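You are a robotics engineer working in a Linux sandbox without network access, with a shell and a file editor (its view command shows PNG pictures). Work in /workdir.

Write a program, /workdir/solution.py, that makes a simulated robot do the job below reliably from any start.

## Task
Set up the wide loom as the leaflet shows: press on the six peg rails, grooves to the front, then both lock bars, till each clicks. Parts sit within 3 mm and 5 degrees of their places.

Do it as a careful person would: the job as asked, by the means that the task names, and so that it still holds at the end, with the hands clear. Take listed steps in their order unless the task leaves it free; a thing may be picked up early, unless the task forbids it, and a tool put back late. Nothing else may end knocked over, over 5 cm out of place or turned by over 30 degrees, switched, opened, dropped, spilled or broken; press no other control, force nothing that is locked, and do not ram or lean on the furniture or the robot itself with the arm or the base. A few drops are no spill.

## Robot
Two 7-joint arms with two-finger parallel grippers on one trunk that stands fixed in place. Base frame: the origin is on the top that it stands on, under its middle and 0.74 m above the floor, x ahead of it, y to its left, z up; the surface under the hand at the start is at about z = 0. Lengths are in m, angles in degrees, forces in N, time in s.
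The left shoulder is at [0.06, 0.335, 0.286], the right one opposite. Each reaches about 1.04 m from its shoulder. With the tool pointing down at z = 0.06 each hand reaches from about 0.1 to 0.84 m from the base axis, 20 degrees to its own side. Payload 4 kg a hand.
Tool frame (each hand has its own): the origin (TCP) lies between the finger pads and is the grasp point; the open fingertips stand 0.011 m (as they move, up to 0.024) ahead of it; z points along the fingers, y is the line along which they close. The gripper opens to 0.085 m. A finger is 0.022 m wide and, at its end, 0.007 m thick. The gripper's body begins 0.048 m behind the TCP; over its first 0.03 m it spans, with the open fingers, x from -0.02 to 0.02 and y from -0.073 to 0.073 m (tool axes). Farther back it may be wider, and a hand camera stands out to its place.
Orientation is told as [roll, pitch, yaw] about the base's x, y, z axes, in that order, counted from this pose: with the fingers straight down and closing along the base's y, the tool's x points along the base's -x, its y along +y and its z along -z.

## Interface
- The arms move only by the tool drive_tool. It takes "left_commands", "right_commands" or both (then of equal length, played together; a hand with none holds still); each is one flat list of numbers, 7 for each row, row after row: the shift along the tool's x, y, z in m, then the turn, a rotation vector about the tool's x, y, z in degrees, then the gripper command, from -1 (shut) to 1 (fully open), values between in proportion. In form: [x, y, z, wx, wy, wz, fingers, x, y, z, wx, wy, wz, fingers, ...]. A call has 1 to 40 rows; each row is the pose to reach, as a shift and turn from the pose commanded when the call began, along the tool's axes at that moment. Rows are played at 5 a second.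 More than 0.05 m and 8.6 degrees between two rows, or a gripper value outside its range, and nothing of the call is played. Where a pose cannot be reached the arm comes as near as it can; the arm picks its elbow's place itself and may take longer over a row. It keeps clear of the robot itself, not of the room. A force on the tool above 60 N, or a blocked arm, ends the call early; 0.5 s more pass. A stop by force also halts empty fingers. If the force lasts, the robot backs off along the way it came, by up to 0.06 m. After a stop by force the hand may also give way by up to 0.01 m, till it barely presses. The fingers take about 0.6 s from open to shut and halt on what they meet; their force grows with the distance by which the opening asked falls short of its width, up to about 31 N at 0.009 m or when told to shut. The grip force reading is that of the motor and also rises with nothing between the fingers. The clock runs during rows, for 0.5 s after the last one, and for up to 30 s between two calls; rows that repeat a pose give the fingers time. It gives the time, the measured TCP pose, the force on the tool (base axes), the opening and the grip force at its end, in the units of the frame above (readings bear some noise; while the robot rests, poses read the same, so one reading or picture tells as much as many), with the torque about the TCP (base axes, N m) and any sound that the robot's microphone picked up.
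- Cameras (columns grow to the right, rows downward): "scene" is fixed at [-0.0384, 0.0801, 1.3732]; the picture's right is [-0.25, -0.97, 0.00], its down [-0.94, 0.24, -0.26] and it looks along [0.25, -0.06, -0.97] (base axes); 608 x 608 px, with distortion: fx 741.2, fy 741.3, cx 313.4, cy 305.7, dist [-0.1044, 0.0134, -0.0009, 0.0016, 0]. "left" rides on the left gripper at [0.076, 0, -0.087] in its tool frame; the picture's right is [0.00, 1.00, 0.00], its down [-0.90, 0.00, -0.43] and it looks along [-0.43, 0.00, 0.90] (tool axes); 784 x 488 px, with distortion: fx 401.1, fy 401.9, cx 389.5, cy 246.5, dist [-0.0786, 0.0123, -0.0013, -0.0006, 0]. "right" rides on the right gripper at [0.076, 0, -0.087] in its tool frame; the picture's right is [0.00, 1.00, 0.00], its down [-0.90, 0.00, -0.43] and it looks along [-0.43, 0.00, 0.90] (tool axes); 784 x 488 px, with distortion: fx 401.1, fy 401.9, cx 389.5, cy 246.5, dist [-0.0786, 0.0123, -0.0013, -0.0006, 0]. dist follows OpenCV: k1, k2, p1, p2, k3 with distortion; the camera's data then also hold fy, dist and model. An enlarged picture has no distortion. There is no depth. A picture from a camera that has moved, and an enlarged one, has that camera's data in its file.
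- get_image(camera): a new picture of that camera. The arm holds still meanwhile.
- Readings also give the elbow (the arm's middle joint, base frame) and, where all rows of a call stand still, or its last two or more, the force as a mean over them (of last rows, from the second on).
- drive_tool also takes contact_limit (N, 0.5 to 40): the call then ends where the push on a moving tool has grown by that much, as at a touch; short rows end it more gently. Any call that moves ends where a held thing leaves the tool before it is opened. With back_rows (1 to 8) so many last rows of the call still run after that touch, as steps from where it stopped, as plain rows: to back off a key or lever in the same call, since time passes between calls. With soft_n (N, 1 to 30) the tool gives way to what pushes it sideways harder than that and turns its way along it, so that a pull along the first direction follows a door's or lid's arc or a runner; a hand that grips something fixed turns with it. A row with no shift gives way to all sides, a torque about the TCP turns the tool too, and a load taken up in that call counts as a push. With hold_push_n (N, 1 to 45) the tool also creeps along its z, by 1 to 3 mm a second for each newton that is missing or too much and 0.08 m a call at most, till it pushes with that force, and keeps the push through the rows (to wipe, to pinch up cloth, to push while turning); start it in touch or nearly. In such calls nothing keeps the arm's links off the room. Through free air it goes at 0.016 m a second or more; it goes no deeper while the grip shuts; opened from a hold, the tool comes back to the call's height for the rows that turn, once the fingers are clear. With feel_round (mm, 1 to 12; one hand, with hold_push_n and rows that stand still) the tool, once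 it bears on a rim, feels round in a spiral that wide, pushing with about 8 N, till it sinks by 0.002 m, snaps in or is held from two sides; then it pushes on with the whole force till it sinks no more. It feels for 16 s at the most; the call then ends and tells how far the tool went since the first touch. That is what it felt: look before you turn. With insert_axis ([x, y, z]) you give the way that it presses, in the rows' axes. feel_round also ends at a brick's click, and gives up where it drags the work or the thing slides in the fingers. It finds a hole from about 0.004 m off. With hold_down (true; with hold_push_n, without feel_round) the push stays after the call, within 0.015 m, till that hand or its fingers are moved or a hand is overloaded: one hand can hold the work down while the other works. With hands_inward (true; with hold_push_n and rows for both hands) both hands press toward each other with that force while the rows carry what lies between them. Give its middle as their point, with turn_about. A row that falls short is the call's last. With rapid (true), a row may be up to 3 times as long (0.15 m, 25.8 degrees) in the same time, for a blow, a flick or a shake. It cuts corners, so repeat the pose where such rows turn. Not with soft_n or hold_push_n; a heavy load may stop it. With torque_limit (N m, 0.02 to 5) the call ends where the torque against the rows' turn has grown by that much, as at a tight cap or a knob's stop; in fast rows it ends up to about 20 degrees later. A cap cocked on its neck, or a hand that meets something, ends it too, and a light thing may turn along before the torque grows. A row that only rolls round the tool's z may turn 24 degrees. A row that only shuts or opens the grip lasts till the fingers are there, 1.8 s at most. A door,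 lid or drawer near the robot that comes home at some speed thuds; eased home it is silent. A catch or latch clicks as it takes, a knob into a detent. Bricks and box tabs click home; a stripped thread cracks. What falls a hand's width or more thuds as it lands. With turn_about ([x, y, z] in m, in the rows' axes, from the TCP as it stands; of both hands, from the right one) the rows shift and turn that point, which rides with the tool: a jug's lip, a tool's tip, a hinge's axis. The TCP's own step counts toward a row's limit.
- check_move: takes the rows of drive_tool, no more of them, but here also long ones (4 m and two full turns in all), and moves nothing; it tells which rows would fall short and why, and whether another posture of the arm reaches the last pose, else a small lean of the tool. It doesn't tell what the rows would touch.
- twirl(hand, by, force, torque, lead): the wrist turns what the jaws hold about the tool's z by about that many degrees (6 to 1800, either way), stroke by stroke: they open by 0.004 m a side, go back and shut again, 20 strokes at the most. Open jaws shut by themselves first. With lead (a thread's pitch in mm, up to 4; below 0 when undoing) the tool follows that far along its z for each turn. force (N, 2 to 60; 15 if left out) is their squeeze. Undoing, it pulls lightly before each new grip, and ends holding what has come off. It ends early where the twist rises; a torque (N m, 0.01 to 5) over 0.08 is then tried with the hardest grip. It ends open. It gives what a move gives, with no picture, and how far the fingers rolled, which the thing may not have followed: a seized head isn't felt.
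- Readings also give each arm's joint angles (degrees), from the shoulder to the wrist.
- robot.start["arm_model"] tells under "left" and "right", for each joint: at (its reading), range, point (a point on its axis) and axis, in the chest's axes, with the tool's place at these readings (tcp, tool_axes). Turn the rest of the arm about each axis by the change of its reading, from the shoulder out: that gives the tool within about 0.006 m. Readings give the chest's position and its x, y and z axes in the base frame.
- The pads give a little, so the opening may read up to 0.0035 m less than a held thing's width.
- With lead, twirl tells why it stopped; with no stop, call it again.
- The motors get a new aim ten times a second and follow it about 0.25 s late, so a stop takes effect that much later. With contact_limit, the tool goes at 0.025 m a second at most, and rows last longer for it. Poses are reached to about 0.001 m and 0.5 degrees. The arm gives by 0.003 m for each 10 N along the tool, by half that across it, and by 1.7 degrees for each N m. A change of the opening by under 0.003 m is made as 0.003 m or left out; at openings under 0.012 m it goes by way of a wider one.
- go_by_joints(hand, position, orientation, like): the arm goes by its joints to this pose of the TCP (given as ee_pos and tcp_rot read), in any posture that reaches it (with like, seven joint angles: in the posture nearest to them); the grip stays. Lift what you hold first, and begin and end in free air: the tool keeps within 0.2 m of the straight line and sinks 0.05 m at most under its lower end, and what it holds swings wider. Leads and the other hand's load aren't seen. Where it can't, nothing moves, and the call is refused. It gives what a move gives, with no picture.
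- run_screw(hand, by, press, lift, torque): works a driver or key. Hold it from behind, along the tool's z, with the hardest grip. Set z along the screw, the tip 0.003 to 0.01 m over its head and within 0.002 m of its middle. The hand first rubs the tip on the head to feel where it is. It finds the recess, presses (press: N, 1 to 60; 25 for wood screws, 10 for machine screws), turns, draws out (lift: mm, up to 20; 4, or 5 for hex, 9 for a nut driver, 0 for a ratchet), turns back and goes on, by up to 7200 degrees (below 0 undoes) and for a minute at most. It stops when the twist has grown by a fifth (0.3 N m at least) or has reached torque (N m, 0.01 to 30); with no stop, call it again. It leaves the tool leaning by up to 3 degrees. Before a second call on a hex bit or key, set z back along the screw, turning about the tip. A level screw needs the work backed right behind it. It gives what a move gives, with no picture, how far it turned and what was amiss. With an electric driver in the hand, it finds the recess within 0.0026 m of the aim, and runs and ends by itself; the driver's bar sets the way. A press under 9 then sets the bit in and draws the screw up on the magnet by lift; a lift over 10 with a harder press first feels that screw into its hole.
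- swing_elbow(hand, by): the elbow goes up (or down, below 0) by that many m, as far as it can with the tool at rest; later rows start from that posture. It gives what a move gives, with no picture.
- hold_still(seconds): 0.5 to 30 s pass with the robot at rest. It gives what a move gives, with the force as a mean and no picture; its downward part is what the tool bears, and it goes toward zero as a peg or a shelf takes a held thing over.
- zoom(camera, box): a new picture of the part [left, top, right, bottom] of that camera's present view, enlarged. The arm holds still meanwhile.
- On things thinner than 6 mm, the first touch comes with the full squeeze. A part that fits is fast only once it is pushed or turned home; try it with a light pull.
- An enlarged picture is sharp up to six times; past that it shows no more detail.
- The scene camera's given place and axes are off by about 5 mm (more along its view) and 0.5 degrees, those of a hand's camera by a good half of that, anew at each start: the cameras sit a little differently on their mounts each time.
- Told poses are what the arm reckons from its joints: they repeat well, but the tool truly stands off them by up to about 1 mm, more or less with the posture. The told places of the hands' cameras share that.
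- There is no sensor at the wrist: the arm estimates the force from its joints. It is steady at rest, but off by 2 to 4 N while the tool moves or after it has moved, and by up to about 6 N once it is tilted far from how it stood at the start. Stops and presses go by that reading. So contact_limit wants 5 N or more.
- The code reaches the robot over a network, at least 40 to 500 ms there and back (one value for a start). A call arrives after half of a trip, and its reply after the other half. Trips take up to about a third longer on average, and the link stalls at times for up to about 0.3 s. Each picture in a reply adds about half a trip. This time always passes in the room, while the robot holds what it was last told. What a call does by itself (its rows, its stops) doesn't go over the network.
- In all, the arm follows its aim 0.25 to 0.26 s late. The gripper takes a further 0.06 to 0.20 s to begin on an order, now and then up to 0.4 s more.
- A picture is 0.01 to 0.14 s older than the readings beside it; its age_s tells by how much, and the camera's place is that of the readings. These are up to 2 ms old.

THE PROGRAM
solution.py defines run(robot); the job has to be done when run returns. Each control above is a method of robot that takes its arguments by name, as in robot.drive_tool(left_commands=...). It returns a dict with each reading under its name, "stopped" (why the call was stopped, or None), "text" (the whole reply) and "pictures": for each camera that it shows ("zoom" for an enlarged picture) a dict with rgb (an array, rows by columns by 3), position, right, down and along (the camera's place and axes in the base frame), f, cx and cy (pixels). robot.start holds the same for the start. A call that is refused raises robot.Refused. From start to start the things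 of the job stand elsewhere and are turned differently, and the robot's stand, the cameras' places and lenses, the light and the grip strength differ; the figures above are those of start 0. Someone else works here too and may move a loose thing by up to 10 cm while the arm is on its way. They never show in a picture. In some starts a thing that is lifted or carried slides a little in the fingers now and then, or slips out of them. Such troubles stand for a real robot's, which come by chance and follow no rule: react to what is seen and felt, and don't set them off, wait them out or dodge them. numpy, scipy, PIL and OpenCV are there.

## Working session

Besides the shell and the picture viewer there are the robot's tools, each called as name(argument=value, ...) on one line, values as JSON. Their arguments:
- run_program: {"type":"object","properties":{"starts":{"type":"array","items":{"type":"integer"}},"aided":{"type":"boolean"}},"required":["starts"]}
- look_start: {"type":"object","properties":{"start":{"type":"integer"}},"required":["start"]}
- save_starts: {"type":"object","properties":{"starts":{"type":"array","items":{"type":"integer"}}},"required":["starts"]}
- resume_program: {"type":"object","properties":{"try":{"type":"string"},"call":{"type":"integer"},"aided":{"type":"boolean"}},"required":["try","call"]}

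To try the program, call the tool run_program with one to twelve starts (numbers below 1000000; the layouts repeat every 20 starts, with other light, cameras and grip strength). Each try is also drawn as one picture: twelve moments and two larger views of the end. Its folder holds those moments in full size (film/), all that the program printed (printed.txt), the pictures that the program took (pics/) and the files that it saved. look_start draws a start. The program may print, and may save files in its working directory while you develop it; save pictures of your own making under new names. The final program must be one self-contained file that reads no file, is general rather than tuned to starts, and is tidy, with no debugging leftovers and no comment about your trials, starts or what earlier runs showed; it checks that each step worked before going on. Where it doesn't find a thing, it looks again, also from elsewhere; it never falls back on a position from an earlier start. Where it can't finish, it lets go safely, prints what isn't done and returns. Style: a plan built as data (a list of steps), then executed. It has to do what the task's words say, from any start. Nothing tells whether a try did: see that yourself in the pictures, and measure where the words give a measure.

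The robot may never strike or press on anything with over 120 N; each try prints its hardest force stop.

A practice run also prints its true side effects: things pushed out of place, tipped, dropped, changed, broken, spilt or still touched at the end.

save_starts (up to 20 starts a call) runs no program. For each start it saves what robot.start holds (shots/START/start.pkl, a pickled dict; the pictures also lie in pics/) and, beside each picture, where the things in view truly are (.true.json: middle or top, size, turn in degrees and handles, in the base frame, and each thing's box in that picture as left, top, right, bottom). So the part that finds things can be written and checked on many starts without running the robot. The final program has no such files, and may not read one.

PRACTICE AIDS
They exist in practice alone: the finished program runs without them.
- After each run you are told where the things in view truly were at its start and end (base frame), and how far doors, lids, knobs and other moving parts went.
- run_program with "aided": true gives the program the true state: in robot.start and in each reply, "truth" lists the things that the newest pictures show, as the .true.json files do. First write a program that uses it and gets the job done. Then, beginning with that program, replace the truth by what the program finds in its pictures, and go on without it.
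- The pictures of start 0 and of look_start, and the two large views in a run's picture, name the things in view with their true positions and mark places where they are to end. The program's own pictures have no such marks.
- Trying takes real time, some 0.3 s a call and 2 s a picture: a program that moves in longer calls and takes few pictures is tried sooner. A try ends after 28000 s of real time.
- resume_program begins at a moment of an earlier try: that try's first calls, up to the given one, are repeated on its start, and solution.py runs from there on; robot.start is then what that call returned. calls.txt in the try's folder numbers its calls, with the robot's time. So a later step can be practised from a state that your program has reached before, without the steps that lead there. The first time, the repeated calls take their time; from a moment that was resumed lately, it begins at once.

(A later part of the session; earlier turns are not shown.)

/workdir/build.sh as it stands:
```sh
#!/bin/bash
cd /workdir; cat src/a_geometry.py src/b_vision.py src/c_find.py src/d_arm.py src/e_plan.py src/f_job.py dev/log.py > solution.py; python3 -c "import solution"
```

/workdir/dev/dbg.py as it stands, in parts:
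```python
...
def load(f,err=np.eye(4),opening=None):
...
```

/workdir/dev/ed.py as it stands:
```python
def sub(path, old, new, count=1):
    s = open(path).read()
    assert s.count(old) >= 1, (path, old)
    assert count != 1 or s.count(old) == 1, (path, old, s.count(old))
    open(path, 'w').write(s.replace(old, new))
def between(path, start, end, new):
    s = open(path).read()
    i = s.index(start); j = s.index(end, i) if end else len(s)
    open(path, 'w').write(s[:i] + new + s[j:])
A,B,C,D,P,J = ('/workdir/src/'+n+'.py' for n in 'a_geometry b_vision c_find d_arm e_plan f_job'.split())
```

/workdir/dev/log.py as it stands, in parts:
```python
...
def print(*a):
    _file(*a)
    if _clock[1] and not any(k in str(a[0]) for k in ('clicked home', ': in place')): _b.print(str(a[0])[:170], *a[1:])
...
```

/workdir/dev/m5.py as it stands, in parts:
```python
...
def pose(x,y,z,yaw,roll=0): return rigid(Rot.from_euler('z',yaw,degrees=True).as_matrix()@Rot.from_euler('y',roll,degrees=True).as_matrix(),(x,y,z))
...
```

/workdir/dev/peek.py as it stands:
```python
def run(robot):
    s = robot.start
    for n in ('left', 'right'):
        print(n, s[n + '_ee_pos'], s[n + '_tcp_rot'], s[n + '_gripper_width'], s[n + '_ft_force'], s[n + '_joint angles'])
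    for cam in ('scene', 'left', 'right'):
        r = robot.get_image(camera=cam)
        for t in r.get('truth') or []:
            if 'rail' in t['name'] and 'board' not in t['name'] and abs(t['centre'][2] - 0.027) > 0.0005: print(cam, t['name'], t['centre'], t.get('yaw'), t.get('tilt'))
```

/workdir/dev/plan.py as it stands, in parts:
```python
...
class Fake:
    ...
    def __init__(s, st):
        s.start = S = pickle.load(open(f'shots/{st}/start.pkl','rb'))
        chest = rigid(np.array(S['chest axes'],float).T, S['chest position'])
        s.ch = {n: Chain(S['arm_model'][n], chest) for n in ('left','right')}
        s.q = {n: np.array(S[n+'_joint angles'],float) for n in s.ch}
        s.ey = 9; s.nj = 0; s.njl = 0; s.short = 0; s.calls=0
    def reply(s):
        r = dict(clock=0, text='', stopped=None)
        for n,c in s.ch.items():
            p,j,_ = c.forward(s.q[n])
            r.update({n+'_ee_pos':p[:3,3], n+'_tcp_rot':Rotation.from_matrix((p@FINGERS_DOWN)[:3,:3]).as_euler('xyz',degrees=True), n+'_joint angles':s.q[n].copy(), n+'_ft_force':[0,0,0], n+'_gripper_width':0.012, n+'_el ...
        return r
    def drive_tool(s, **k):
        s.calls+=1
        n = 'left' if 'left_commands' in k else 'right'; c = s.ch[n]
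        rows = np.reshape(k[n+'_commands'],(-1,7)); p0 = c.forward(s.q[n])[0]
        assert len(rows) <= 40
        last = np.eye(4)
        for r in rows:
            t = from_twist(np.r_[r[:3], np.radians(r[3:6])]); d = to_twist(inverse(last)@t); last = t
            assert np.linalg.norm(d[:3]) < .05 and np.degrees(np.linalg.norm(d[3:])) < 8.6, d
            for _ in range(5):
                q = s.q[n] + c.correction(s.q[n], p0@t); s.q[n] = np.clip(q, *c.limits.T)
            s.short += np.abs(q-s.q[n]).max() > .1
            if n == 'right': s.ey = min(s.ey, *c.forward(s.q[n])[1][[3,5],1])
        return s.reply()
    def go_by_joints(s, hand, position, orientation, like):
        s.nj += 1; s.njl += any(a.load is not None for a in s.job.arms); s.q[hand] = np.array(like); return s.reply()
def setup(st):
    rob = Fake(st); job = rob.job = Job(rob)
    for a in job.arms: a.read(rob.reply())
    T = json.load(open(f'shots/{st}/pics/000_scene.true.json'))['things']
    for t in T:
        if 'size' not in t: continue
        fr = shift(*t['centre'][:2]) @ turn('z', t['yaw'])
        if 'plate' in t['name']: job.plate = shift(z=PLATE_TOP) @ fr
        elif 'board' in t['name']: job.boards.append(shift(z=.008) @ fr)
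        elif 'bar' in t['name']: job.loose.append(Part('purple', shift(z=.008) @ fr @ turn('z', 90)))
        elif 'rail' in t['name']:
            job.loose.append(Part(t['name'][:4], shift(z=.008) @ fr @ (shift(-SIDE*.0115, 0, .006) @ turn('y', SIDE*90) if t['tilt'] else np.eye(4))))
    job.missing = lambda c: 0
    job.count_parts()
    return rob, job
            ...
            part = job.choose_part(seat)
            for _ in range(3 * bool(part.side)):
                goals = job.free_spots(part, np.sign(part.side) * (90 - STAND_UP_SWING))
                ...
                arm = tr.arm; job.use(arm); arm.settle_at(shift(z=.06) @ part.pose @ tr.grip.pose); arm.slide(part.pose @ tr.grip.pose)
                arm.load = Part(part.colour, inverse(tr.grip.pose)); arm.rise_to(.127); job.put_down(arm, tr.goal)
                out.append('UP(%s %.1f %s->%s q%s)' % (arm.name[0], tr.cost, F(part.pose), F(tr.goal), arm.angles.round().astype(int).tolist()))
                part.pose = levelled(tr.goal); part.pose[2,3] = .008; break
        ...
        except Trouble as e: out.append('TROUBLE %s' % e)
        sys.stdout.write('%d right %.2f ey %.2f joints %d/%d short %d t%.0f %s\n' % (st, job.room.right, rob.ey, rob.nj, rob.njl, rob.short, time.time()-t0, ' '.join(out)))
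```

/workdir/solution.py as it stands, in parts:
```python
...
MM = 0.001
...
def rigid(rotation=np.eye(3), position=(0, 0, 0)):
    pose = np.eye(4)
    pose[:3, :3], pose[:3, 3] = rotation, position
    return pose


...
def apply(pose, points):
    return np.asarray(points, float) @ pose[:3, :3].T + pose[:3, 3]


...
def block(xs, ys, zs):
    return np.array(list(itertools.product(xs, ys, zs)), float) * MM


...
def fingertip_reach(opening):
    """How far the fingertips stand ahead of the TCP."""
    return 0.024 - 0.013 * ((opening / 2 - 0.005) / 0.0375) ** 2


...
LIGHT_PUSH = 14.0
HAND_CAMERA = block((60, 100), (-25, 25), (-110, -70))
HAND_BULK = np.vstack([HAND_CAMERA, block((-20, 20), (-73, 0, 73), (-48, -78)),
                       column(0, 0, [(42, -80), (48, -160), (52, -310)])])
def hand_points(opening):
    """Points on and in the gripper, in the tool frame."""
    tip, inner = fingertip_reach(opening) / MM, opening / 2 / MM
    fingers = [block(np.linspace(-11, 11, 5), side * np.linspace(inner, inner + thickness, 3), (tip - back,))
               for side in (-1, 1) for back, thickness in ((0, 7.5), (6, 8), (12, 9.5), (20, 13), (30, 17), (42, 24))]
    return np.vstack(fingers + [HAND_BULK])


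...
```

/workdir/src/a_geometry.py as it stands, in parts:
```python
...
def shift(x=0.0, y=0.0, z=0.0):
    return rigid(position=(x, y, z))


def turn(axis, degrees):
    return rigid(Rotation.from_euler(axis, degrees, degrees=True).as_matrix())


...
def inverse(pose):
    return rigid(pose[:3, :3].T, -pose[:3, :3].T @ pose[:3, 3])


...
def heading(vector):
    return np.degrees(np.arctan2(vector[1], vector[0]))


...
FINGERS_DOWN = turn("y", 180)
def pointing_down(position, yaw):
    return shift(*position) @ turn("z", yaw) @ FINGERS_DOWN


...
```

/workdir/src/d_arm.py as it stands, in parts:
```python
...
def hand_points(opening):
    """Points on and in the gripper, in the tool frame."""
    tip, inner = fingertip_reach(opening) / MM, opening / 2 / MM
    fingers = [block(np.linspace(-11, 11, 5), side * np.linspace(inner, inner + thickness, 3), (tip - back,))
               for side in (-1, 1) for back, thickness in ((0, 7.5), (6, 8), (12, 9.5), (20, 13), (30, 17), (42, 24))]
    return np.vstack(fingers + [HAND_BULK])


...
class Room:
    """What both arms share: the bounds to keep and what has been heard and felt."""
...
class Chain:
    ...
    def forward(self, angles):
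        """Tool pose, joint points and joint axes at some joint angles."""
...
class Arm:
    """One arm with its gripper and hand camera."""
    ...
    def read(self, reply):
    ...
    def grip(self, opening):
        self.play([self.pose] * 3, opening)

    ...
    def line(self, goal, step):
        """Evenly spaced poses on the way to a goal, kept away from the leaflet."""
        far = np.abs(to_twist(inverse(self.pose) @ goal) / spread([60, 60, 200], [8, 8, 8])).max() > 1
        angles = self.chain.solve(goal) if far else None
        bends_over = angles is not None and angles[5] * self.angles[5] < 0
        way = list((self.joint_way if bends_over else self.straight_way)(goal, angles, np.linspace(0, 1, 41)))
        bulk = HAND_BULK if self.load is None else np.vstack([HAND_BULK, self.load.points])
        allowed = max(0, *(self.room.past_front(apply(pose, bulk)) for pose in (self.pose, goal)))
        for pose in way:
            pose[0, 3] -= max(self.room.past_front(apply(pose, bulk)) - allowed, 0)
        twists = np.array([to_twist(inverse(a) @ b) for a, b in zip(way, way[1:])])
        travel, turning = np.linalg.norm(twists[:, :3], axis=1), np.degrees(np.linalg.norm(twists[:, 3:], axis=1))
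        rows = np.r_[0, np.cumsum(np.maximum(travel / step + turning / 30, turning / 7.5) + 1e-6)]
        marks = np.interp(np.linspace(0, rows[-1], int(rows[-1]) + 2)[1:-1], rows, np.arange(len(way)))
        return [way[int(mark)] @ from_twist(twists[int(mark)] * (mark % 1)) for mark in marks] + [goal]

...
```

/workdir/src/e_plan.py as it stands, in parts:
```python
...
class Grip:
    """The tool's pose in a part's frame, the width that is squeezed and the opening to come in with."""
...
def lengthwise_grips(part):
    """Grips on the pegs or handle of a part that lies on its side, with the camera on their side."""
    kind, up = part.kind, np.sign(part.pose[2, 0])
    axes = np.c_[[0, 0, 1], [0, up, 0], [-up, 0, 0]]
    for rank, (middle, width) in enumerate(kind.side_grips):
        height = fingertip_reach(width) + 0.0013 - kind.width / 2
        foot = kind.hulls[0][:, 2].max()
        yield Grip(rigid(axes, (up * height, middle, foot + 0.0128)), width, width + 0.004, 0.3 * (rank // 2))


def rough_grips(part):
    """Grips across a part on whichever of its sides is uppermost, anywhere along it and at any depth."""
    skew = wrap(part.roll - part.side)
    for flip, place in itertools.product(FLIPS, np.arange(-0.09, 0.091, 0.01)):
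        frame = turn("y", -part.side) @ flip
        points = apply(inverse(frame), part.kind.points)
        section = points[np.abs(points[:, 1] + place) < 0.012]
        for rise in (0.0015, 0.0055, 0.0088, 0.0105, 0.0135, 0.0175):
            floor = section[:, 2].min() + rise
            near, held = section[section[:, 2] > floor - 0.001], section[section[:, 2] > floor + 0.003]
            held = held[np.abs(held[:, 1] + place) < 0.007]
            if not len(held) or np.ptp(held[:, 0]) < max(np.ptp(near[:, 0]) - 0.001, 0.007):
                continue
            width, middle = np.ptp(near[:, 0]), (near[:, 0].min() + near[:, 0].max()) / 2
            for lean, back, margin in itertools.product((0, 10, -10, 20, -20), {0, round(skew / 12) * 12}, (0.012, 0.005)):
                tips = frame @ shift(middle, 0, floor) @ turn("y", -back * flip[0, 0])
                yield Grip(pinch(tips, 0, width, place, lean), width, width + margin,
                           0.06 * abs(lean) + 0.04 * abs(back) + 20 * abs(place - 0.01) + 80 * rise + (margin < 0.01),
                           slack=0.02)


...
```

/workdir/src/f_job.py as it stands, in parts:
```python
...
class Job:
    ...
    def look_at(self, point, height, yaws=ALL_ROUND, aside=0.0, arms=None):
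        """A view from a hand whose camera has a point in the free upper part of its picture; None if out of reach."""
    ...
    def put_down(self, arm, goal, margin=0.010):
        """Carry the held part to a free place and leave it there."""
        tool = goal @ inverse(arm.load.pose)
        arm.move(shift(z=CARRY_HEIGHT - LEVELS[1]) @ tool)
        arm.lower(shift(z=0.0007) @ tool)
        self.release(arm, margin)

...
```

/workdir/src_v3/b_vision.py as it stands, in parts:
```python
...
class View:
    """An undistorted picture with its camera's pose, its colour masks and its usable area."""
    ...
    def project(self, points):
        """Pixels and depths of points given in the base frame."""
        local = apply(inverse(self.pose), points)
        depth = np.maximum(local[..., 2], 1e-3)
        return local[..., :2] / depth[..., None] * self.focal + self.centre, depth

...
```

```bash
cd /workdir && cat > dev/exp_finger.py <<'EOF'

def run(robot):
    room = Room(front=0.6)
    R, L = Arm(robot, 'right', room), Arm(robot, 'left', room)
    def go(arm, pose):
        o = Rotation.from_matrix((pose @ FINGERS_DOWN)[:3, :3]).as_euler("xyz", degrees=True)
        arm.read(robot.go_by_joints(hand=arm.name, position=pose[:3, 3].tolist(), orientation=o.tolist()))
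    R.grip(0.024)
    go(L, shift(0.40, 0.16, 0.30) @ turn('x', -45) @ pointing_down((0, 0, 0), 90))
    import pickle
    out = []
    for yaw in (180, 90):
        go(R, shift(0.40, -0.02, 0.16) @ turn('x', 50) @ pointing_down((0, 0, 0), yaw))
        p = robot.get_image(camera='left')['pictures']['left']
        v = View(p, L.gains)
        u = v.project(R.pose[:3, 3])[0] - 24
        p = robot.zoom(camera='left', box=[int(u[0]) - 80, int(u[1]) - 70, int(u[0]) + 80, int(u[1]) + 70])['pictures']['zoom']
        out.append((p, R.pose, R.opening))
    pickle.dump(out, open('finger.pkl', 'wb'))
EOF
cat src/a_geometry.py src/b_vision.py src/c_find.py src/d_arm.py dev/exp_finger.py > solution.py
```

```text
(no output)
```

run_program(starts=[6])

```text
start 6: the program ran to its end; ended at 24 s after 8 calls; force stops 0; side effects: none; picture: runs/019_start6/film.png
truly, at the start (base frame, m): wide loom plate middle [0.297, 0.219, 0.017], turned -2.0 degrees; pink peg rail middle [0.304, 0.4, 0.019], turned -83.0 degrees; blue peg rail middle [0.289, 0.529, 0.019], turned -83.0 degrees; pink peg rail middle [0.327, -0.023, 0.019], turned -85.0 degrees; blue peg rail middle [0.296, 0.464, 0.019], turned -83.0 degrees; pink peg rail middle [0.322, 0.041, 0.019], turned -85.0 degrees; blue peg rail middle [0.332, -0.088, 0.019], turned -85.0 degrees; purple lock bar middle [0.428, 0.48, 0.021], turned -83.0 degrees; purple lock bar middle [0.459, -0.013, 0.021], turned -85.0 degrees; right rail board middle [0.355, -0.021, 0.004], turned -85.0 degrees; yellow tie-dyed t-shirt middle [0.306, 0.771, 0.034], its own corners (two of the hem, then the upper outer ends) [[0.386, 0.779, 0.002], [0.314, 0.768, 0.001], [0.257, 0.869, 0.001], [0.361, 0.695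, 0.001]], the middle of its top edge [0.218, 0.795, 0.008], 20% lying open; left rail board middle [0.324, 0.468, 0.004], turned -83.0 degrees; wide loom leaflet middle [0.62, 0.225, 0.133], turned -90.0 degrees
truly, at the end (base frame, m): wide loom plate middle [0.297, 0.219, 0.017], turned -2.0 degrees; pink peg rail middle [0.304, 0.4, 0.019], turned -83.0 degrees; blue peg rail middle [0.289, 0.529, 0.019], turned -83.0 degrees; pink peg rail middle [0.327, -0.023, 0.019], turned -85.0 degrees; blue peg rail middle [0.296, 0.464, 0.019], turned -83.0 degrees; pink peg rail middle [0.322, 0.041, 0.019], turned -85.0 degrees; blue peg rail middle [0.332, -0.088, 0.019], turned -85.0 degrees; purple lock bar middle [0.428, 0.48, 0.021], turned -83.0 degrees; purple lock bar middle [0.459, -0.013, 0.021], turned -85.0 degrees; right rail board middle [0.355, -0.021, 0.004], turned -85.0 degrees; wide loom leaflet middle [0.62, 0.225, 0.133], turned -90.0 degrees; left rail board middle [0.324, 0.468, 0.004], turned -83.0 degrees
```

```bash
cd /workdir && ./build.sh && python3 - <<'EOF'
import pickle, cv2, numpy as np
from solution import *
out = pickle.load(open('runs/019_start6/finger.pkl','rb'))
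ims=[]
for k,(p,pose,op) in enumerate(out):
    im = (255*(p['rgb']/255.)**0.55).astype(np.uint8)[...,::-1].copy()
    R=np.c_[p['right'],p['down'],p['along']]
    def px(pts):
        l=(apply(pose,np.array(pts)*MM)-p['position'])@R
        return (l[:,:2]/l[:,2:]*p['f']+[p['cx'],p['cy']]).round().astype(int)
    tip=fingertip_reach(op)/MM
    for b in (0,10,20,30,40):
        for s in (-20,-10,0,10,20,30):
            q = px([[0,s,tip-b]] if k else [[s,0,tip-b]]) if False else px([[0,s,tip-b]] if k==1 else [[s,-20*np.sign(pose[2,1]*-1),tip-b]])
            cv2.circle(im,tuple(map(int,q[0])),2,(0,255,255),-1)
    ims.append(im); print(im.shape, op)
cv2.imwrite('v/a.png',np.hstack(ims))
EOF
```

```text
(488, 784, 3) 0.0241
(488, 784, 3) 0.0241
```

View /workdir/v/a.png

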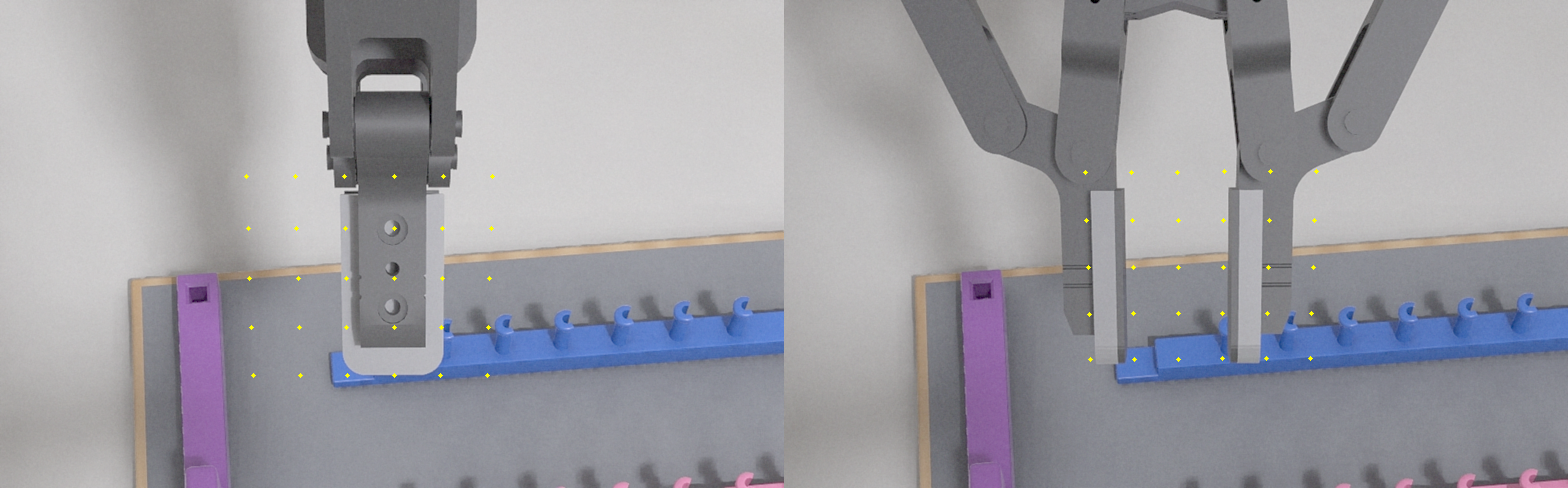

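```bash
cd /workdir && cat > /tmp/e.py <<'EOF'
import sys; sys.path.insert(0,'dev')
from ed import *
between(D, "    fingers = [block(np.linspace(-11", "    return np.vstack(fingers + [HAND_BULK])", '''    fingers = [block(np.linspace(-half, half, 5), side * np.linspace(inner, inner + thickness, 4), (tip - back,))
               for side in (-1, 1) for back, half, thickness in FINGER_SECTIONS]
''')
sub(D, "HAND_CAMERA = ", "FINGER_SECTIONS = ((0, 11, 7.5), (6, 7, 12), (12, 11, 7.5), (14, 7, 13.3), (25, 11, 13.5), (36, 14, 14),\n                   (45, 14, 28))   # distance from the tip, half width, thickness\nHAND_CAMERA = ")
between(P, '    """Grips on the pegs or handle of a part that lies', "def rough_grips", '''    """Grips on the pegs or handle of a part that lies on its side, with the camera on their side.

    Only the pads' edges take the pegs' tops: the thicker middle of a finger would wedge between two pegs.
    """
    kind, up = part.kind, np.sign(part.pose[2, 0])
    axes = np.c_[[0, 0, 1], [0, up, 0], [-up, 0, 0]]
    for rank, (middle, width) in enumerate(kind.side_grips):
        height = fingertip_reach(width) + 0.0013 - kind.width / 2
        yield Grip(rigid(axes, (up * height, middle, kind.height + 0.0062)), width, width + 0.004, 0.5 * (rank // 2))


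''')
EOF
python3 /tmp/e.py; cp dev/peek.py solution.py
```

```text
(no output)
```

resume_program(try="015_start12", call=54, aided=true)

```text
start 12: the program ran to its end; ended at 100 s after 3 calls; force stops 0; side effects: none; picture: runs/020_start12/film.png
truly, at the start (base frame, m): wide loom plate middle [0.305, 0.073, 0.017], turned -84.0 degrees; pink peg rail middle [0.337, 0.3, 0.014], turned 91.0 degrees; pink peg rail middle [0.339, -0.221, 0.019], turned -87.0 degrees; blue peg rail middle [0.307, 0.343, 0.019], turned -84.0 degrees; pink peg rail middle [0.335, -0.156, 0.019], turned -87.0 degrees; blue peg rail middle [0.341, -0.256, 0.014], turned -85.0 degrees; purple lock bar middle [0.439, 0.357, 0.021], turned -84.0 degrees; purple lock bar middle [0.472, -0.213, 0.021], turned -87.0 degrees; right rail board middle [0.367, -0.219, 0.004], turned -87.0 degrees; left rail board middle [0.335, 0.346, 0.004], turned -84.0 degrees; wide loom leaflet middle [0.62, 0.075, 0.133], turned -90.0 degrees; yellow tie-dyed t-shirt middle [0.306, 0.621, 0.034], its own corners (two of the hem, then the upper outer ends) [[0.385, 0.629, 0.002], [0.314, 0.618, 0.001], [0.257, 0.719, 0.001], [0.36, 0.545, 0.001]], the middle of its top edge [0.218, 0.645, 0.008], 20% lying open
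truly, at the end (base frame, m): wide loom plate middle [0.305, 0.073, 0.017], turned -84.0 degrees; pink peg rail middle [0.337, 0.3, 0.014], turned 91.0 degrees; blue peg rail middle [0.3, 0.408, 0.019], turned -84.0 degrees; pink peg rail middle [0.339, -0.221, 0.019], turned -87.0 degrees; blue peg rail middle [0.307, 0.343, 0.019], turned -84.0 degrees; pink peg rail middle [0.335, -0.156, 0.019], turned -87.0 degrees; blue peg rail middle [0.341, -0.256, 0.014], turned -85.0 degrees; purple lock bar middle [0.439, 0.357, 0.021], turned -84.0 degrees; purple lock bar middle [0.472, -0.213, 0.021], turned -87.0 degrees; left rail board middle [0.335, 0.346, 0.004], turned -84.0 degrees; yellow tie-dyed t-shirt middle [0.306, 0.621, 0.034], its own corners (two of the hem, then the upper outer ends) [[0.385, 0.629, 0.002], [0.314, 0.618, 0.001], [0.257, 0.719, 0.001], [0.36, 0.545, 0.001]], the middle of its top edge [0.218, 0.645, 0.008], 20% lying open; wide loom leaflet middle [0.62, 0.075, 0.133], turned -90.0 degrees
left [0.2997, 0.6796, 0.2197] [0.1, 0.3, -124.7] 0.0241 [-0.9, 1.0, -0.2] [-55.4, 20.4, 0.6, 98.3, -0.4, 61.0, 0.9]
right [0.2964, 0.3108, 0.0913] [-0.1, 0.2, -89.1] 0.0528 [-0.8, 0.1, 1.3] [62.8, 65.5, -24.3, 39.3, 22.3, 78.1, 12.7]
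scene pink peg rail [0.337, 0.3, 0.014] 91.0 90
scene blue peg rail [0.3, 0.408, 0.019] -84.0 0
scene pink peg rail [0.339, -0.221, 0.019] -87.0 0
scene blue peg rail [0.307, 0.343, 0.019] -84.0 0
scene pink peg rail [0.335, -0.156, 0.019] -87.0 0
scene blue peg rail [0.341, -0.256, 0.014] -85.0 90
left pink peg rail [0.337, 0.3, 0.014] 91.0 90
left blue peg rail [0.3, 0.408, 0.019] -84.0 0
left pink peg rail [0.339, -0.221, 0.019] -87.0 0
left blue peg rail [0.307, 0.343, 0.019] -84.0 0
left pink peg rail [0.335, -0.156, 0.019] -87.0 0
left blue peg rail [0.341, -0.256, 0.014] -85.0 90
right pink peg rail [0.337, 0.3, 0.014] 91.0 90
right blue peg rail [0.3, 0.408, 0.019] -84.0 0
right pink peg rail [0.339, -0.221, 0.019] -87.0 0
right blue peg rail [0.307, 0.343, 0.019] -84.0 0
right pink peg rail [0.335, -0.156, 0.019] -87.0 0
right blue peg rail [0.341, -0.256, 0.014] -85.0 90
```

```bash
cd /workdir && python3 - <<'EOF'
import json
for st in (12,10,6):
  for t in json.load(open(f'shots/{st}/pics/000_scene.true.json'))['things']:
    if 'leaflet' in t['name'] or 'shirt' in t['name']: print(st, {k:v for k,v in t.items() if k!='box'})
EOF
sed -n 55,72p runs/015_start12/calls.txt | tr '\n' ';'
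```

```text
12 {'name': 'wide loom leaflet', 'centre': [0.62, 0.075, 0.133], 'size': [0.42, 0.193, 0.265], 'yaw': -90.0, 'tilt': 0, 'foot_top_z': [0.0, 0.265]}
12 {'name': 'yellow tie-dyed t-shirt', 'centre': [0.306, 0.621, 0.034], 'corners': [[0.21, 0.679, 0.036], [0.376, 0.523, 0.004], [0.405, 0.567, 0.007], [0.256, 0.735, 0.011]], 'top_z': 0.117, 'own_corners': [[0.385, 0.629, 0.002], [0.314, 0.618, 0.001], [0.257, 0.719, 0.001], [0.36, 0.545, 0.001]], 'lies_open': 0.2, 'neck': [0.218, 0.645, 0.008]}
10 {'name': 'wide loom leaflet', 'centre': [0.55, 0.01, 0.133], 'size': [0.42, 0.193, 0.265], 'yaw': -91.0, 'tilt': 0, 'foot_top_z': [0.0, 0.265]}
6 {'name': 'yellow tie-dyed t-shirt', 'centre': [0.306, 0.771, 0.034], 'corners': [[0.21, 0.829, 0.036], [0.376, 0.673, 0.004], [0.405, 0.717, 0.007], [0.256, 0.885, 0.011]], 'top_z': 0.117, 'own_corners': [[0.386, 0.779, 0.002], [0.314, 0.768, 0.001], [0.257, 0.869, 0.001], [0.361, 0.695, 0.001]], 'lies_open': 0.2, 'neck': [0.218, 0.795, 0.008]}
6 {'name': 'wide loom leaflet', 'centre': [0.62, 0.225, 0.133], 'size': [0.42, 0.193, 0.265], 'yaw': -90.0, 'tilt': 0, 'foot_top_z': [0.0, 0.265]}
55 100.9 s drive_tool;56 102.9 s drive_tool;57 104.5 s drive_tool;58 106.8 s drive_tool;59 110.0 s drive_tool;60 114.8 s drive_tool;61 116.3 s drive_tool;62 117.9 s drive_tool;63 119.1 s drive_tool;64 120.4 s drive_tool;65 124.2 s drive_tool;66 127.8 s drive_tool;67 129.1 s drive_tool;68 132.4 s drive_tool;69 132.5 s get_image;70 134.7 s drive_tool;71 134.8 s get_image;72 137.6 s drive_tool;
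```

View /workdir/runs/015_start12/film/04_124s.png

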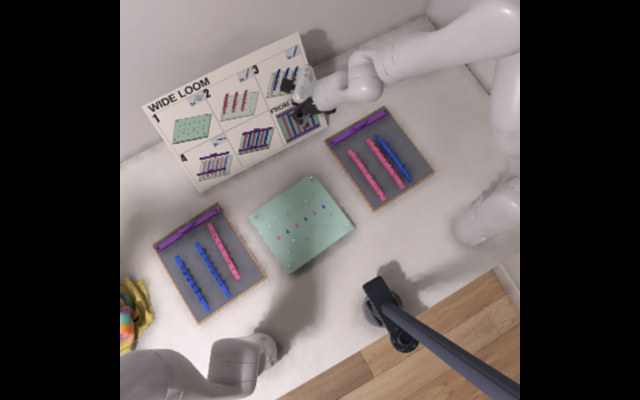

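```bash
cd /workdir && cat > /tmp/e.py <<'EOF'
import sys; sys.path.insert(0,'dev')
from ed import *
sub(D, "        bulk = HAND_BULK if self.load is None else np.vstack([HAND_BULK, self.load.points])\n",
 "        bulk = np.vstack([hand_points(self.opening)] + ([] if self.load is None else [self.load.points]))\n")
sub('dev/plan.py', "            if n == 'right': s.ey", """            T, jp, _ = c.forward(s.q[n]); a = next(a for a in s.job.arms if a.name == n)
            pts = np.vstack([apply(T, hand_points(.05))] + ([apply(T, a.load.points)] if a.load else []))
            links = np.vstack([np.linspace(jp[1], jp[3], 8), np.linspace(jp[3], jp[5], 8)])
            for P_, r_ in ((pts, 0), (links, .05)):
                l = apply(s.leaf, P_); zz = np.clip(l[:,2] * .653 + (l[:,1] + .0965) * .476, 0, .265)
                d = np.linalg.norm(np.c_[np.maximum(abs(l[:,0]) - .21, 0), l[:,1] + .0965 - .728 * zz, l[:,2] - zz], axis=1) - r_
                s.lf = min(s.lf, d.min())
                d = np.linalg.norm(np.c_[P_[:,0] - .306, P_[:,1] - s.shirt, P_[:,2] - .02], axis=1) - .1 - r_
                s.sh = min(s.sh, d.min())
            if n == 'right': s.ey""")
sub('dev/plan.py', "s.ey = 9;", "s.ey = s.lf = s.sh = 9; s.shirt = 9;")
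sub('dev/plan.py', "        if 'size' not in t: continue\n", "        if 'shirt' in t['name']: rob.shirt = t['centre'][1]\n        if 'size' not in t: continue\n")
sub('dev/plan.py', "        if 'plate' in t['name']:", "        if 'leaflet' in t['name']: rob.leaf = inverse(fr)\n        if 'plate' in t['name']:")
sub('dev/plan.py', "'%d right %.2f ey %.2f joints", "'%d leaf %.3f shirt %.2f right %.2f ey %.2f joints")
sub('dev/plan.py', "% (st, job.room.right,", "% (st, rob.lf, rob.sh, job.room.right,")
sub('dev/plan.py', "job.put_down(arm, tr.goal)\n", "job.put_down(arm, tr.goal); qq = arm.angles; job.look_at(tr.goal[:3,3], .18)\n")
sub('dev/plan.py', "arm.angles.round().astype(int).tolist()))", "qq.round().astype(int).tolist()))")
sub('dev/plan.py', "    for a in job.arms: a.read(rob.reply())\n", "    for a in job.arms: a.read(rob.reply()); a.look = lambda: None\n")
sub('dev/plan.py', "            for _ in range(3 * bool(part.side)):", "            for aside in (.11, -.11): job.look_at(part.pose[:3,3], .118, (heading(part.pose[:3,1]), heading(part.pose[:3,1]) + 180), aside)\n            for _ in range(3 * bool(part.side)):")
EOF
python3 /tmp/e.py; ./build.sh;  (python3 dev/plan.py 0 1 2 3 4 5 6 7 8 > /tmp/p1.txt 2>&1 & python3 dev/plan.py 9 10 11 12 13 14 15 16 17 18 19 > /tmp/p2.txt 2>&1; wait; sed -e 's/<[^>]*>-><[^>]*>//g' /tmp/p1.txt /tmp/p2.txt | cut -c1-300)
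```

```text
0 leaf 0.026 shirt 8.13 right -0.64 ey -0.51 joints 10/0 short 0 t3 l0.4 r0.4 UP(r 2.3  q[55, 51, 12, 139, 41, -73, -1]) r0.7 l0.6 l0.6 r0.6 l1.2 r1.4
0 leaf 0.026 shirt 8.13 right -0.65 ey -0.52 joints 8/0 short 0 t3 l0.4 r0.4 UP(r 2.1  q[2, 64, -48, 127, 25, -30, 45]) l0.4 l0.6 l0.6 r0.6 l1.2 r1.4
1 leaf 0.037 shirt 0.00 right -0.62 ey -0.49 joints 9/1 short 0 t3 r0.5 l0.5 r0.6 l1.0 l1.0 r0.7 l1.3 r1.5
2 leaf 0.041 shirt 8.13 right -0.64 ey -0.52 joints 10/0 short 0 t3 l0.4 r0.5 r0.6 l0.6 l0.6 UP(r 2.4  q[-4, 69, -55, 122, 29, -17, 49]) l0.6 r1.8 l1.2
2 leaf 0.031 shirt 8.13 right -0.64 ey -0.52 joints 11/0 short 0 t3 l0.4 r0.5 r0.6 l0.6 l0.6 UP(r 2.4  q[38, 50, 0, 132, 54, -61, 2]) l0.4 r1.8 l1.2
3 leaf 0.038 shirt 8.13 right -0.61 ey -0.48 joints 5/0 short 0 t3 r0.5 l0.5 r0.7 l1.0 l0.8 r0.7 l1.2 r1.4
4 leaf 0.028 shirt 8.13 right -0.59 ey -0.46 joints 13/0 short 0 t4 l1.0 UP(r 2.2  q[22, 61, -41, 118, 24, -32, 33]) r1.0 l0.6 l1.0 UP(r 5.6  q[103, 58, 41, 122, 19, -58, -41]) r1.5 r0.7 r1.4 l1.3
4 leaf 0.027 shirt 8.13 right -0.58 ey -0.45 joints 15/2 short 0 t5 l1.0 UP(l 1.2  q[20, 58, -32, 143, 29, -55, 37]) l0.7 l0.6 l1.0 SHIFT(l 2.1 <265.8 -133.0 14.0|y88.0 p0.0 r-90.0>) UP(l 1.0  q[21, 56, -27, 143, 35, -56, 32]) r0.6 r0.7 r1.4 l1.3
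5 leaf 0.045 shirt 0.03 right -0.48 ey -0.36 joints 5/0 short 0 t2 r0.5 r0.2 l0.8 l0.6 l0.7 r0.5 r1.1 l1.2
6 leaf 0.053 shirt 0.03 right -0.48 ey -0.35 joints 3/0 short 0 t2 r0.4 r0.3 l0.9 r0.2 l1.0 l0.7 l1.3 l1.5
7 leaf 0.053 shirt 8.13 right -0.54 ey -0.41 joints 7/0 short 0 t2 l0.6 r0.2 r0.4 l0.6 l0.6 r0.6 l1.3 r1.4
8 leaf 0.059 shirt 0.03 right -0.48 ey -0.37 joints 4/0 short 0 t2 l1.0 r0.2 r0.4 l0.6 l0.9 r0.6 r1.2 l1.2
9 leaf 0.031 shirt 8.13 right -0.62 ey -0.50 joints 12/0 short 0 t3 r0.5 l0.5 r0.7 UP(r 3.3  q[45, 50, 4, 124, 57, -59, -8]) r0.8 l1.0 r0.7 l1.2 r1.4
9 leaf 0.033 shirt 8.13 right -0.62 ey -0.49 joints 11/0 short 0 t3 r0.5 l0.5 r0.7 UP(r 3.2  q[15, 64, -48, 131, 19, -37, 49]) r0.5 l1.0 r0.7 l1.2 r1.4
10 leaf 0.028 shirt 8.13 right -0.58 ey -0.45 joints 11/0 short 0 t2 r0.6 l0.8 l0.5 l1.0 l1.0 r0.8 r1.7 l1.2
11 leaf 0.038 shirt 0.01 right -0.49 ey -0.36 joints 6/0 short 0 t2 r0.2 l1.0 r0.5 l0.7 l0.8 r0.6 r1.4 l1.2
12 leaf 0.030 shirt 0.04 right -0.59 ey -0.46 joints 14/1 short 0 t4 UP(r 2.6  q[32, 57, -33, 117, 26, -36, 23]) r1.5 r0.3 l2.2 l0.6 UP(r 2.2  q[56, 53, 1, 108, 52, -47, -18]) l0.9 - r1.5 l1.2
12 leaf 0.029 shirt 0.03 right -0.59 ey -0.46 joints 10/1 short 0 t3 UP(l 4.3  q[-10, 67, -53, 127, 29, -23, 50]) r1.6 r0.3 l2.2 l0.6 UP(r 2.1  q[21, 68, -49, 99, 40, -13, 25]) l0.6 - r1.5 l1.2
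13 leaf 0.040 shirt 8.13 right -0.59 ey -0.46 joints 10/0 short 0 t3 UP(l 1.2  q[19, 59, -35, 141, 29, -51, 37]) l0.5 r0.6 r0.5 r0.6 r1.0 l1.1 r1.2 l1.2
13 leaf 0.040 shirt 8.13 right -0.60 ey -0.47 joints 7/0 short 0 t3 UP(l 2.5  q[61, 53, 23, 142, 49, -81, -3]) l0.3 r0.6 r0.5 r0.6 r1.0 l1.1 r1.2 l1.2
14 leaf 0.047 shirt 8.13 right -0.61 ey -0.48 joints 6/0 short 0 t2 r0.5 l0.5 r0.7 l1.0 r1.0 r0.7 r1.7 l1.3
15 leaf 0.040 shirt 0.02 right -0.48 ey -0.36 joints 16/3 short 0 t3 l0.8 r0.7 l2.3 r0.9 l1.5 l2.0 l1.5 r1.3
16 leaf 0.054 shirt 0.01 right -0.48 ey -0.35 joints 4/0 short 0 t3 r1.3 l0.6 l0.8 l0.5 l0.6 r1.9 l2.1 r1.4
17 leaf 0.041 shirt 8.13 right -0.65 ey -0.52 joints 7/0 short 0 t3 r1.5 l0.8 l0.4 r1.7 l0.6 l0.6 l1.6 r1.7
18 leaf 0.043 shirt 0.02 right -0.52 ey -0.39 joints 7/1 short 0 t2 l0.6 r0.2 r0.2 l0.6 l0.6 r0.4 l1.4 r1.4
19 leaf 0.035 shirt 0.01 right -0.52 ey -0.39 joints 4/0 short 0 t3 l0.6 UP(r 2.0  q[60, 50, 8, 126, 37, -60, -9]) r1.1 r0.3 l0.6 l0.6 r0.4 l1.3 r1.2
19 leaf 0.035 shirt 0.01 right -0.53 ey -0.40 joints 5/0 short 0 t3 l0.6 UP(r 1.9  q[11, 67, -51, 115, 15, -25, 50]) l0.6 r0.3 l0.6 l0.6 r0.4 l1.3 r1.4
```

run_program(starts=[2,9,19,32,33,20])

```text
start 2: the program ran to its end; ended at 534 s after 304 calls; force stops 0; side effects: none; picture: runs/021_start2/film.png
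truly, at the start (base frame, m): wide loom plate middle [0.292, -0.021, 0.017], turned -82.0 degrees; pink peg rail middle [0.318, 0.175, 0.019], turned -87.0 degrees; blue peg rail middle [0.311, 0.305, 0.019], turned -87.0 degrees; pink peg rail middle [0.319, -0.284, 0.019], turned -89.0 degrees; blue peg rail middle [0.315, 0.24, 0.019], turned -87.0 degrees; pink peg rail middle [0.317, -0.219, 0.019], turned -89.0 degrees; blue peg rail middle [0.307, -0.341, 0.014], turned 91.0 degrees; purple lock bar middle [0.448, 0.247, 0.021], turned -87.0 degrees; purple lock bar middle [0.452, -0.281, 0.021], turned -89.0 degrees; right rail board middle [0.347, -0.283, 0.004], turned -89.0 degrees; wide loom leaflet middle [0.61, 0.009, 0.133], turned -93.0 degrees; left rail board middle [0.343, 0.242, 0.004], turned -87.0 degrees
truly, at the end (base frame, m): wide loom plate middle [0.293, -0.02, 0.017], turned -82.0 degrees; pink peg rail middle [0.282, 0.054, 0.027], turned -82.0 degrees; blue peg rail middle [0.286, 0.024, 0.027], turned -82.0 degrees; pink peg rail middle [0.299, -0.065, 0.027], turned -82.0 degrees; blue peg rail middle [0.295, -0.035, 0.027], turned -82.0 degrees; pink peg rail middle [0.291, -0.005, 0.027], turned -82.0 degrees; blue peg rail middle [0.303, -0.095, 0.027], turned -82.0 degrees; purple lock bar middle [0.375, -0.009, 0.033], turned -82.0 degrees; purple lock bar middle [0.21, -0.031, 0.033], turned -82.0 degrees; yellow tie-dyed t-shirt middle [0.306, 0.521, 0.034], its own corners (two of the hem, then the upper outer ends) [[0.385, 0.529, 0.002], [0.314, 0.518, 0.001], [0.257, 0.619, 0.001], [0.36, 0.445, 0.001]], the middle of its top edge [0.218, 0.545, 0.008], 20% lying open; right rail board middle [0.347, -0.283, 0.004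], turned -89.0 degrees
standing up a blue part
press on the blue rail in lane 6: the blue part slipped out of the fingers
press on the back lock bar: the purple part slipped out of the fingers
The loom is set up.
cpu 20.6 elbow [-0.519, 0.6029]

start 9: the program ran to its end; ended at 807 s after 390 calls; force stops 0; side effects: none; picture: runs/021_start9/film.png
truly, at the start (base frame, m): wide loom plate middle [0.287, 0.024, 0.017], turned -94.0 degrees; pink peg rail middle [0.269, 0.215, 0.019], turned -85.0 degrees; blue peg rail middle [0.259, 0.357, 0.014], turned -35.0 degrees; pink peg rail middle [0.277, -0.263, 0.019], turned -88.0 degrees; blue peg rail middle [0.263, 0.28, 0.019], turned -85.0 degrees; pink peg rail middle [0.274, -0.198, 0.019], turned -88.0 degrees; blue peg rail middle [0.279, -0.328, 0.019], turned -88.0 degrees; purple lock bar middle [0.396, 0.292, 0.021], turned -85.0 degrees; purple lock bar middle [0.41, -0.258, 0.021], turned -88.0 degrees; wide loom leaflet middle [0.572, 0.024, 0.133], turned -90.0 degrees; right rail board middle [0.305, -0.262, 0.004], turned -88.0 degrees; left rail board middle [0.291, 0.283, 0.004], turned -85.0 degrees
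truly, at the end (base frame, m): wide loom plate middle [0.288, 0.022, 0.017], turned -94.0 degrees; pink peg rail middle [0.293, 0.097, 0.027], turned -94.0 degrees; blue peg rail middle [0.291, 0.067, 0.027], turned -94.0 degrees; pink peg rail middle [0.285, -0.022, 0.027], turned -94.0 degrees; blue peg rail middle [0.287, 0.007, 0.027], turned -94.0 degrees; pink peg rail middle [0.289, 0.037, 0.027], turned -94.0 degrees; blue peg rail middle [0.283, -0.052, 0.027], turned -94.0 degrees; purple lock bar middle [0.205, 0.028, 0.033], turned 86.0 degrees; purple lock bar middle [0.371, 0.017, 0.033], turned -94.0 degrees; yellow tie-dyed t-shirt middle [0.256, 0.571, 0.034], its own corners (two of the hem, then the upper outer ends) [[0.336, 0.579, 0.002], [0.264, 0.568, 0.001], [0.207, 0.669, 0.001], [0.311, 0.495, 0.001]], the middle of its top edge [0.168, 0.595, 0.008], 20% lying open; right rail board middle [0.305, -0.262, 0.004], turned -88.0 degrees
standing up a blue part
press on the front lock bar: the purple part slipped out of the fingers
standing up a purple part
press on the front lock bar: a move of the right arm was refused: row 40 steps farther than a row can; nothing moved
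standing up a purple part
The loom is set up.
cpu 22.6 elbow [-0.4561, 0.3771, 'HARD']

start 19: the program ran to its end; ended at 562 s after 297 calls; force stops 0; side effects: none; picture: runs/021_start19/film.png
truly, at the start (base frame, m): wide loom plate middle [0.313, 0.085, 0.017], turned -90.0 degrees; pink peg rail middle [0.312, 0.262, 0.019], turned -92.0 degrees; blue peg rail middle [0.316, 0.392, 0.019], turned -92.0 degrees; pink peg rail middle [0.33, -0.169, 0.019], turned -85.0 degrees; blue peg rail middle [0.314, 0.327, 0.019], turned -92.0 degrees; pink peg rail middle [0.312, -0.105, 0.014], turned -61.0 degrees; blue peg rail middle [0.336, -0.234, 0.019], turned -85.0 degrees; purple lock bar middle [0.447, 0.322, 0.021], turned -92.0 degrees; purple lock bar middle [0.463, -0.158, 0.021], turned -85.0 degrees; right rail board middle [0.358, -0.166, 0.004], turned -85.0 degrees; wide loom leaflet middle [0.617, 0.078, 0.133], turned -91.0 degrees; left rail board middle [0.342, 0.326, 0.004], turned -92.0 degrees; yellow tie-dyed t-shirt middle [0.306, 0.621, 0.034], its own corners (two of the hem, then the upper outer ends) [[0.385, 0.629, 0.002], [0.314, 0.618, 0.001], [0.257, 0.719, 0.001], [0.36, 0.545, 0.001]], the middle of its top edge [0.218, 0.645, 0.008], 20% lying open
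truly, at the end (base frame, m): wide loom plate middle [0.314, 0.084, 0.017], turned -90.0 degrees; pink peg rail middle [0.314, 0.159, 0.027], turned -90.0 degrees; blue peg rail middle [0.314, 0.129, 0.027], turned -90.0 degrees; pink peg rail middle [0.314, 0.039, 0.027], turned -90.0 degrees; blue peg rail middle [0.314, 0.069, 0.027], turned -90.0 degrees; pink peg rail middle [0.314, 0.099, 0.027], turned -90.0 degrees; blue peg rail middle [0.314, 0.009, 0.027], turned -90.0 degrees; purple lock bar middle [0.231, 0.084, 0.033], turned 90.0 degrees; purple lock bar middle [0.397, 0.085, 0.033], turned -90.0 degrees; yellow tie-dyed t-shirt middle [0.306, 0.621, 0.034], its own corners (two of the hem, then the upper outer ends) [[0.385, 0.629, 0.002], [0.314, 0.618, 0.001], [0.257, 0.719, 0.001], [0.36, 0.545, 0.001]], the middle of its top edge [0.218, 0.645, 0.008], 20% lying open; right rail board middle [0.358, -0.166, 0.004], turned -85.0 degrees; left rail board middle [0.342, 0.326, 0.004], turned -92.0 degrees
standing up a pink part
The loom is set up.
cpu 18.3 elbow [-0.4289, 0.51]

start 32: the program ran to its end; ended at 593 s after 321 calls; force stops 0; side effects: none; picture: runs/021_start32/film.png
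truly, at the start (base frame, m): wide loom plate middle [0.305, 0.073, 0.017], turned -84.0 degrees; pink peg rail middle [0.337, 0.3, 0.014], turned 91.0 degrees; blue peg rail middle [0.3, 0.408, 0.019], turned -84.0 degrees; pink peg rail middle [0.339, -0.221, 0.019], turned -87.0 degrees; blue peg rail middle [0.307, 0.343, 0.019], turned -84.0 degrees; pink peg rail middle [0.335, -0.156, 0.019], turned -87.0 degrees; blue peg rail middle [0.341, -0.256, 0.014], turned -85.0 degrees; purple lock bar middle [0.439, 0.356, 0.021], turned -84.0 degrees; purple lock bar middle [0.472, -0.213, 0.021], turned -87.0 degrees; left rail board middle [0.335, 0.346, 0.004], turned -84.0 degrees; wide loom leaflet middle [0.62, 0.075, 0.133], turned -90.0 degrees; right rail board middle [0.367, -0.219, 0.004], turned -87.0 degrees; yellow tie-dyed t-shirt middle [0.306, 0.621, 0.034], its own corners (two of the hem, then the upper outer ends) [[0.386, 0.629, 0.002], [0.314, 0.618, 0.001], [0.257, 0.719, 0.001], [0.361, 0.545, 0.001]], the middle of its top edge [0.218, 0.645, 0.008], 20% lying open
truly, at the end (base frame, m): wide loom plate middle [0.305, 0.073, 0.017], turned -84.0 degrees; pink peg rail middle [0.297, 0.147, 0.027], turned -84.0 degrees; blue peg rail middle [0.3, 0.118, 0.027], turned -84.0 degrees; pink peg rail middle [0.31, 0.028, 0.027], turned -84.0 degrees; blue peg rail middle [0.307, 0.058, 0.027], turned -84.0 degrees; pink peg rail middle [0.304, 0.088, 0.027], turned -83.0 degrees; blue peg rail middle [0.314, -0.002, 0.027], turned -84.0 degrees; purple lock bar middle [0.388, 0.082, 0.033], turned -84.0 degrees; purple lock bar middle [0.223, 0.064, 0.033], turned -84.0 degrees; yellow tie-dyed t-shirt middle [0.306, 0.621, 0.034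], its own corners (two of the hem, then the upper outer ends) [[0.386, 0.629, 0.002], [0.314, 0.618, 0.001], [0.257, 0.719, 0.001], [0.361, 0.545, 0.001]], the middle of its top edge [0.218, 0.645, 0.008], 20% lying open; right rail board middle [0.367, -0.219, 0.004], turned -87.0 degrees; left rail board middle [0.335, 0.346, 0.004], turned -84.0 degrees
standing up a pink part
standing up a blue part
The loom is set up.
cpu 21.2 elbow [-0.431, 0.4388]

start 33: the program ran to its end; ended at 636 s after 328 calls; force stops 0; side effects: none; picture: runs/021_start33/film.png
truly, at the start (base frame, m): wide loom plate middle [0.311, 0.023, 0.017], turned 2.0 degrees; pink peg rail middle [0.275, 0.201, 0.019], turned -89.0 degrees; blue peg rail middle [0.272, 0.331, 0.019], turned -89.0 degrees; pink peg rail middle [0.283, -0.243, 0.019], turned -82.0 degrees; blue peg rail middle [0.274, 0.266, 0.019], turned -89.0 degrees; pink peg rail middle [0.269, -0.163, 0.014], turned -93.0 degrees; blue peg rail middle [0.292, -0.307, 0.019], turned -82.0 degrees; purple lock bar middle [0.407, 0.269, 0.021], turned -89.0 degrees; purple lock bar middle [0.414, -0.224, 0.021], turned -82.0 degrees; wide loom leaflet middle [0.57, 0.025, 0.133], turned -90.0 degrees; left rail board middle [0.302, 0.267, 0.004], turned -89.0 degrees; right rail board middle [0.31, -0.239, 0.004], turned -82.0 degrees
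truly, at the end (base frame, m): wide loom plate middle [0.311, 0.023, 0.017], turned 2.0 degrees; pink peg rail middle [0.356, 0.025, 0.027], turned 2.0 degrees; blue peg rail middle [0.386, 0.026, 0.027], turned 2.0 degrees; pink peg rail middle [0.296, 0.023, 0.027], turned 2.0 degrees; blue peg rail middle [0.326, 0.024, 0.027], turned 2.0 degrees; pink peg rail middle [0.236, 0.021, 0.027], turned 2.0 degrees; blue peg rail middle [0.266, 0.022, 0.027], turned 2.0 degrees; purple lock bar middle [0.308, 0.106, 0.033], turned 2.0 degrees; purple lock bar middle [0.314, -0.06, 0.033], turned -178.0 degrees; yellow tie-dyed t-shirt middle [0.256, 0.571, 0.034], its own corners (two of the hem, then the upper outer ends) [[0.335, 0.579, 0.002], [0.264, 0.568, 0.001], [0.207, 0.669, 0.001], [0.31, 0.495, 0.001]], the middle of its top edge [0.168, 0.595, 0.008], 20% lying open; right rail board middle [0.31, -0.239, 0.004], turned -82.0 degrees
standing up a pink part
The loom is set up.
cpu 23.1 elbow [-0.393, 0.4621]

start 20: the program ran to its end; ended at 706 s after 325 calls; force stops 0; side effects: none; picture: runs/021_start20/film.png
truly, at the start (base frame, m): wide loom plate middle [0.286, -0.018, 0.017], turned -95.0 degrees; pink peg rail middle [0.308, 0.177, 0.019], turned -93.0 degrees; blue peg rail middle [0.316, 0.307, 0.019], turned -93.0 degrees; pink peg rail middle [0.33, -0.293, 0.014], turned -100.0 degrees; blue peg rail middle [0.312, 0.242, 0.019], turned -93.0 degrees; pink peg rail middle [0.33, -0.215, 0.019], turned -91.0 degrees; blue peg rail middle [0.327, -0.345, 0.019], turned -91.0 degrees; purple lock bar middle [0.445, 0.234, 0.021], turned -93.0 degrees; purple lock bar middle [0.462, -0.283, 0.021], turned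 -91.0 degrees; wide loom leaflet middle [0.606, -0.05, 0.133], turned -91.0 degrees; right rail board middle [0.357, -0.281, 0.004], turned -91.0 degrees; left rail board middle [0.34, 0.24, 0.004], turned -93.0 degrees
truly, at the end (base frame, m): wide loom plate middle [0.287, -0.018, 0.017], turned -95.0 degrees; pink peg rail middle [0.293, 0.057, 0.027], turned -95.0 degrees; blue peg rail middle [0.29, 0.027, 0.027], turned -94.0 degrees; pink peg rail middle [0.283, -0.063, 0.027], turned -95.0 degrees; blue peg rail middle [0.286, -0.033, 0.027], turned -95.0 degrees; pink peg rail middle [0.288, -0.003, 0.027], turned -95.0 degrees; blue peg rail middle [0.281, -0.093, 0.027], turned -95.0 degrees; purple lock bar middle [0.204, -0.011, 0.033], turned -95.0 degrees; purple lock bar middle [0.37, -0.025, 0.033], turned -95.0 degrees; yellow tie-dyed t-shirt middle [0.306, 0.521, 0.034], its own corners (two of the hem, then the upper outer ends) [[0.385, 0.529, 0.002], [0.314, 0.518, 0.001], [0.257, 0.619, 0.001], [0.36, 0.445, 0.001]], the middle of its top edge [0.218, 0.545, 0.008], 20% lying open; right rail board middle [0.357, -0.281, 0.004], turned -91.0 degrees
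press on the pink rail in lane 3: a pink part is not under the hand as expected
press on the pink rail in lane 3: a pink part is no longer where it was
standing up a pink part
The loom is set up.
cpu 20.3 elbow [-0.4778, 0.5091]
```

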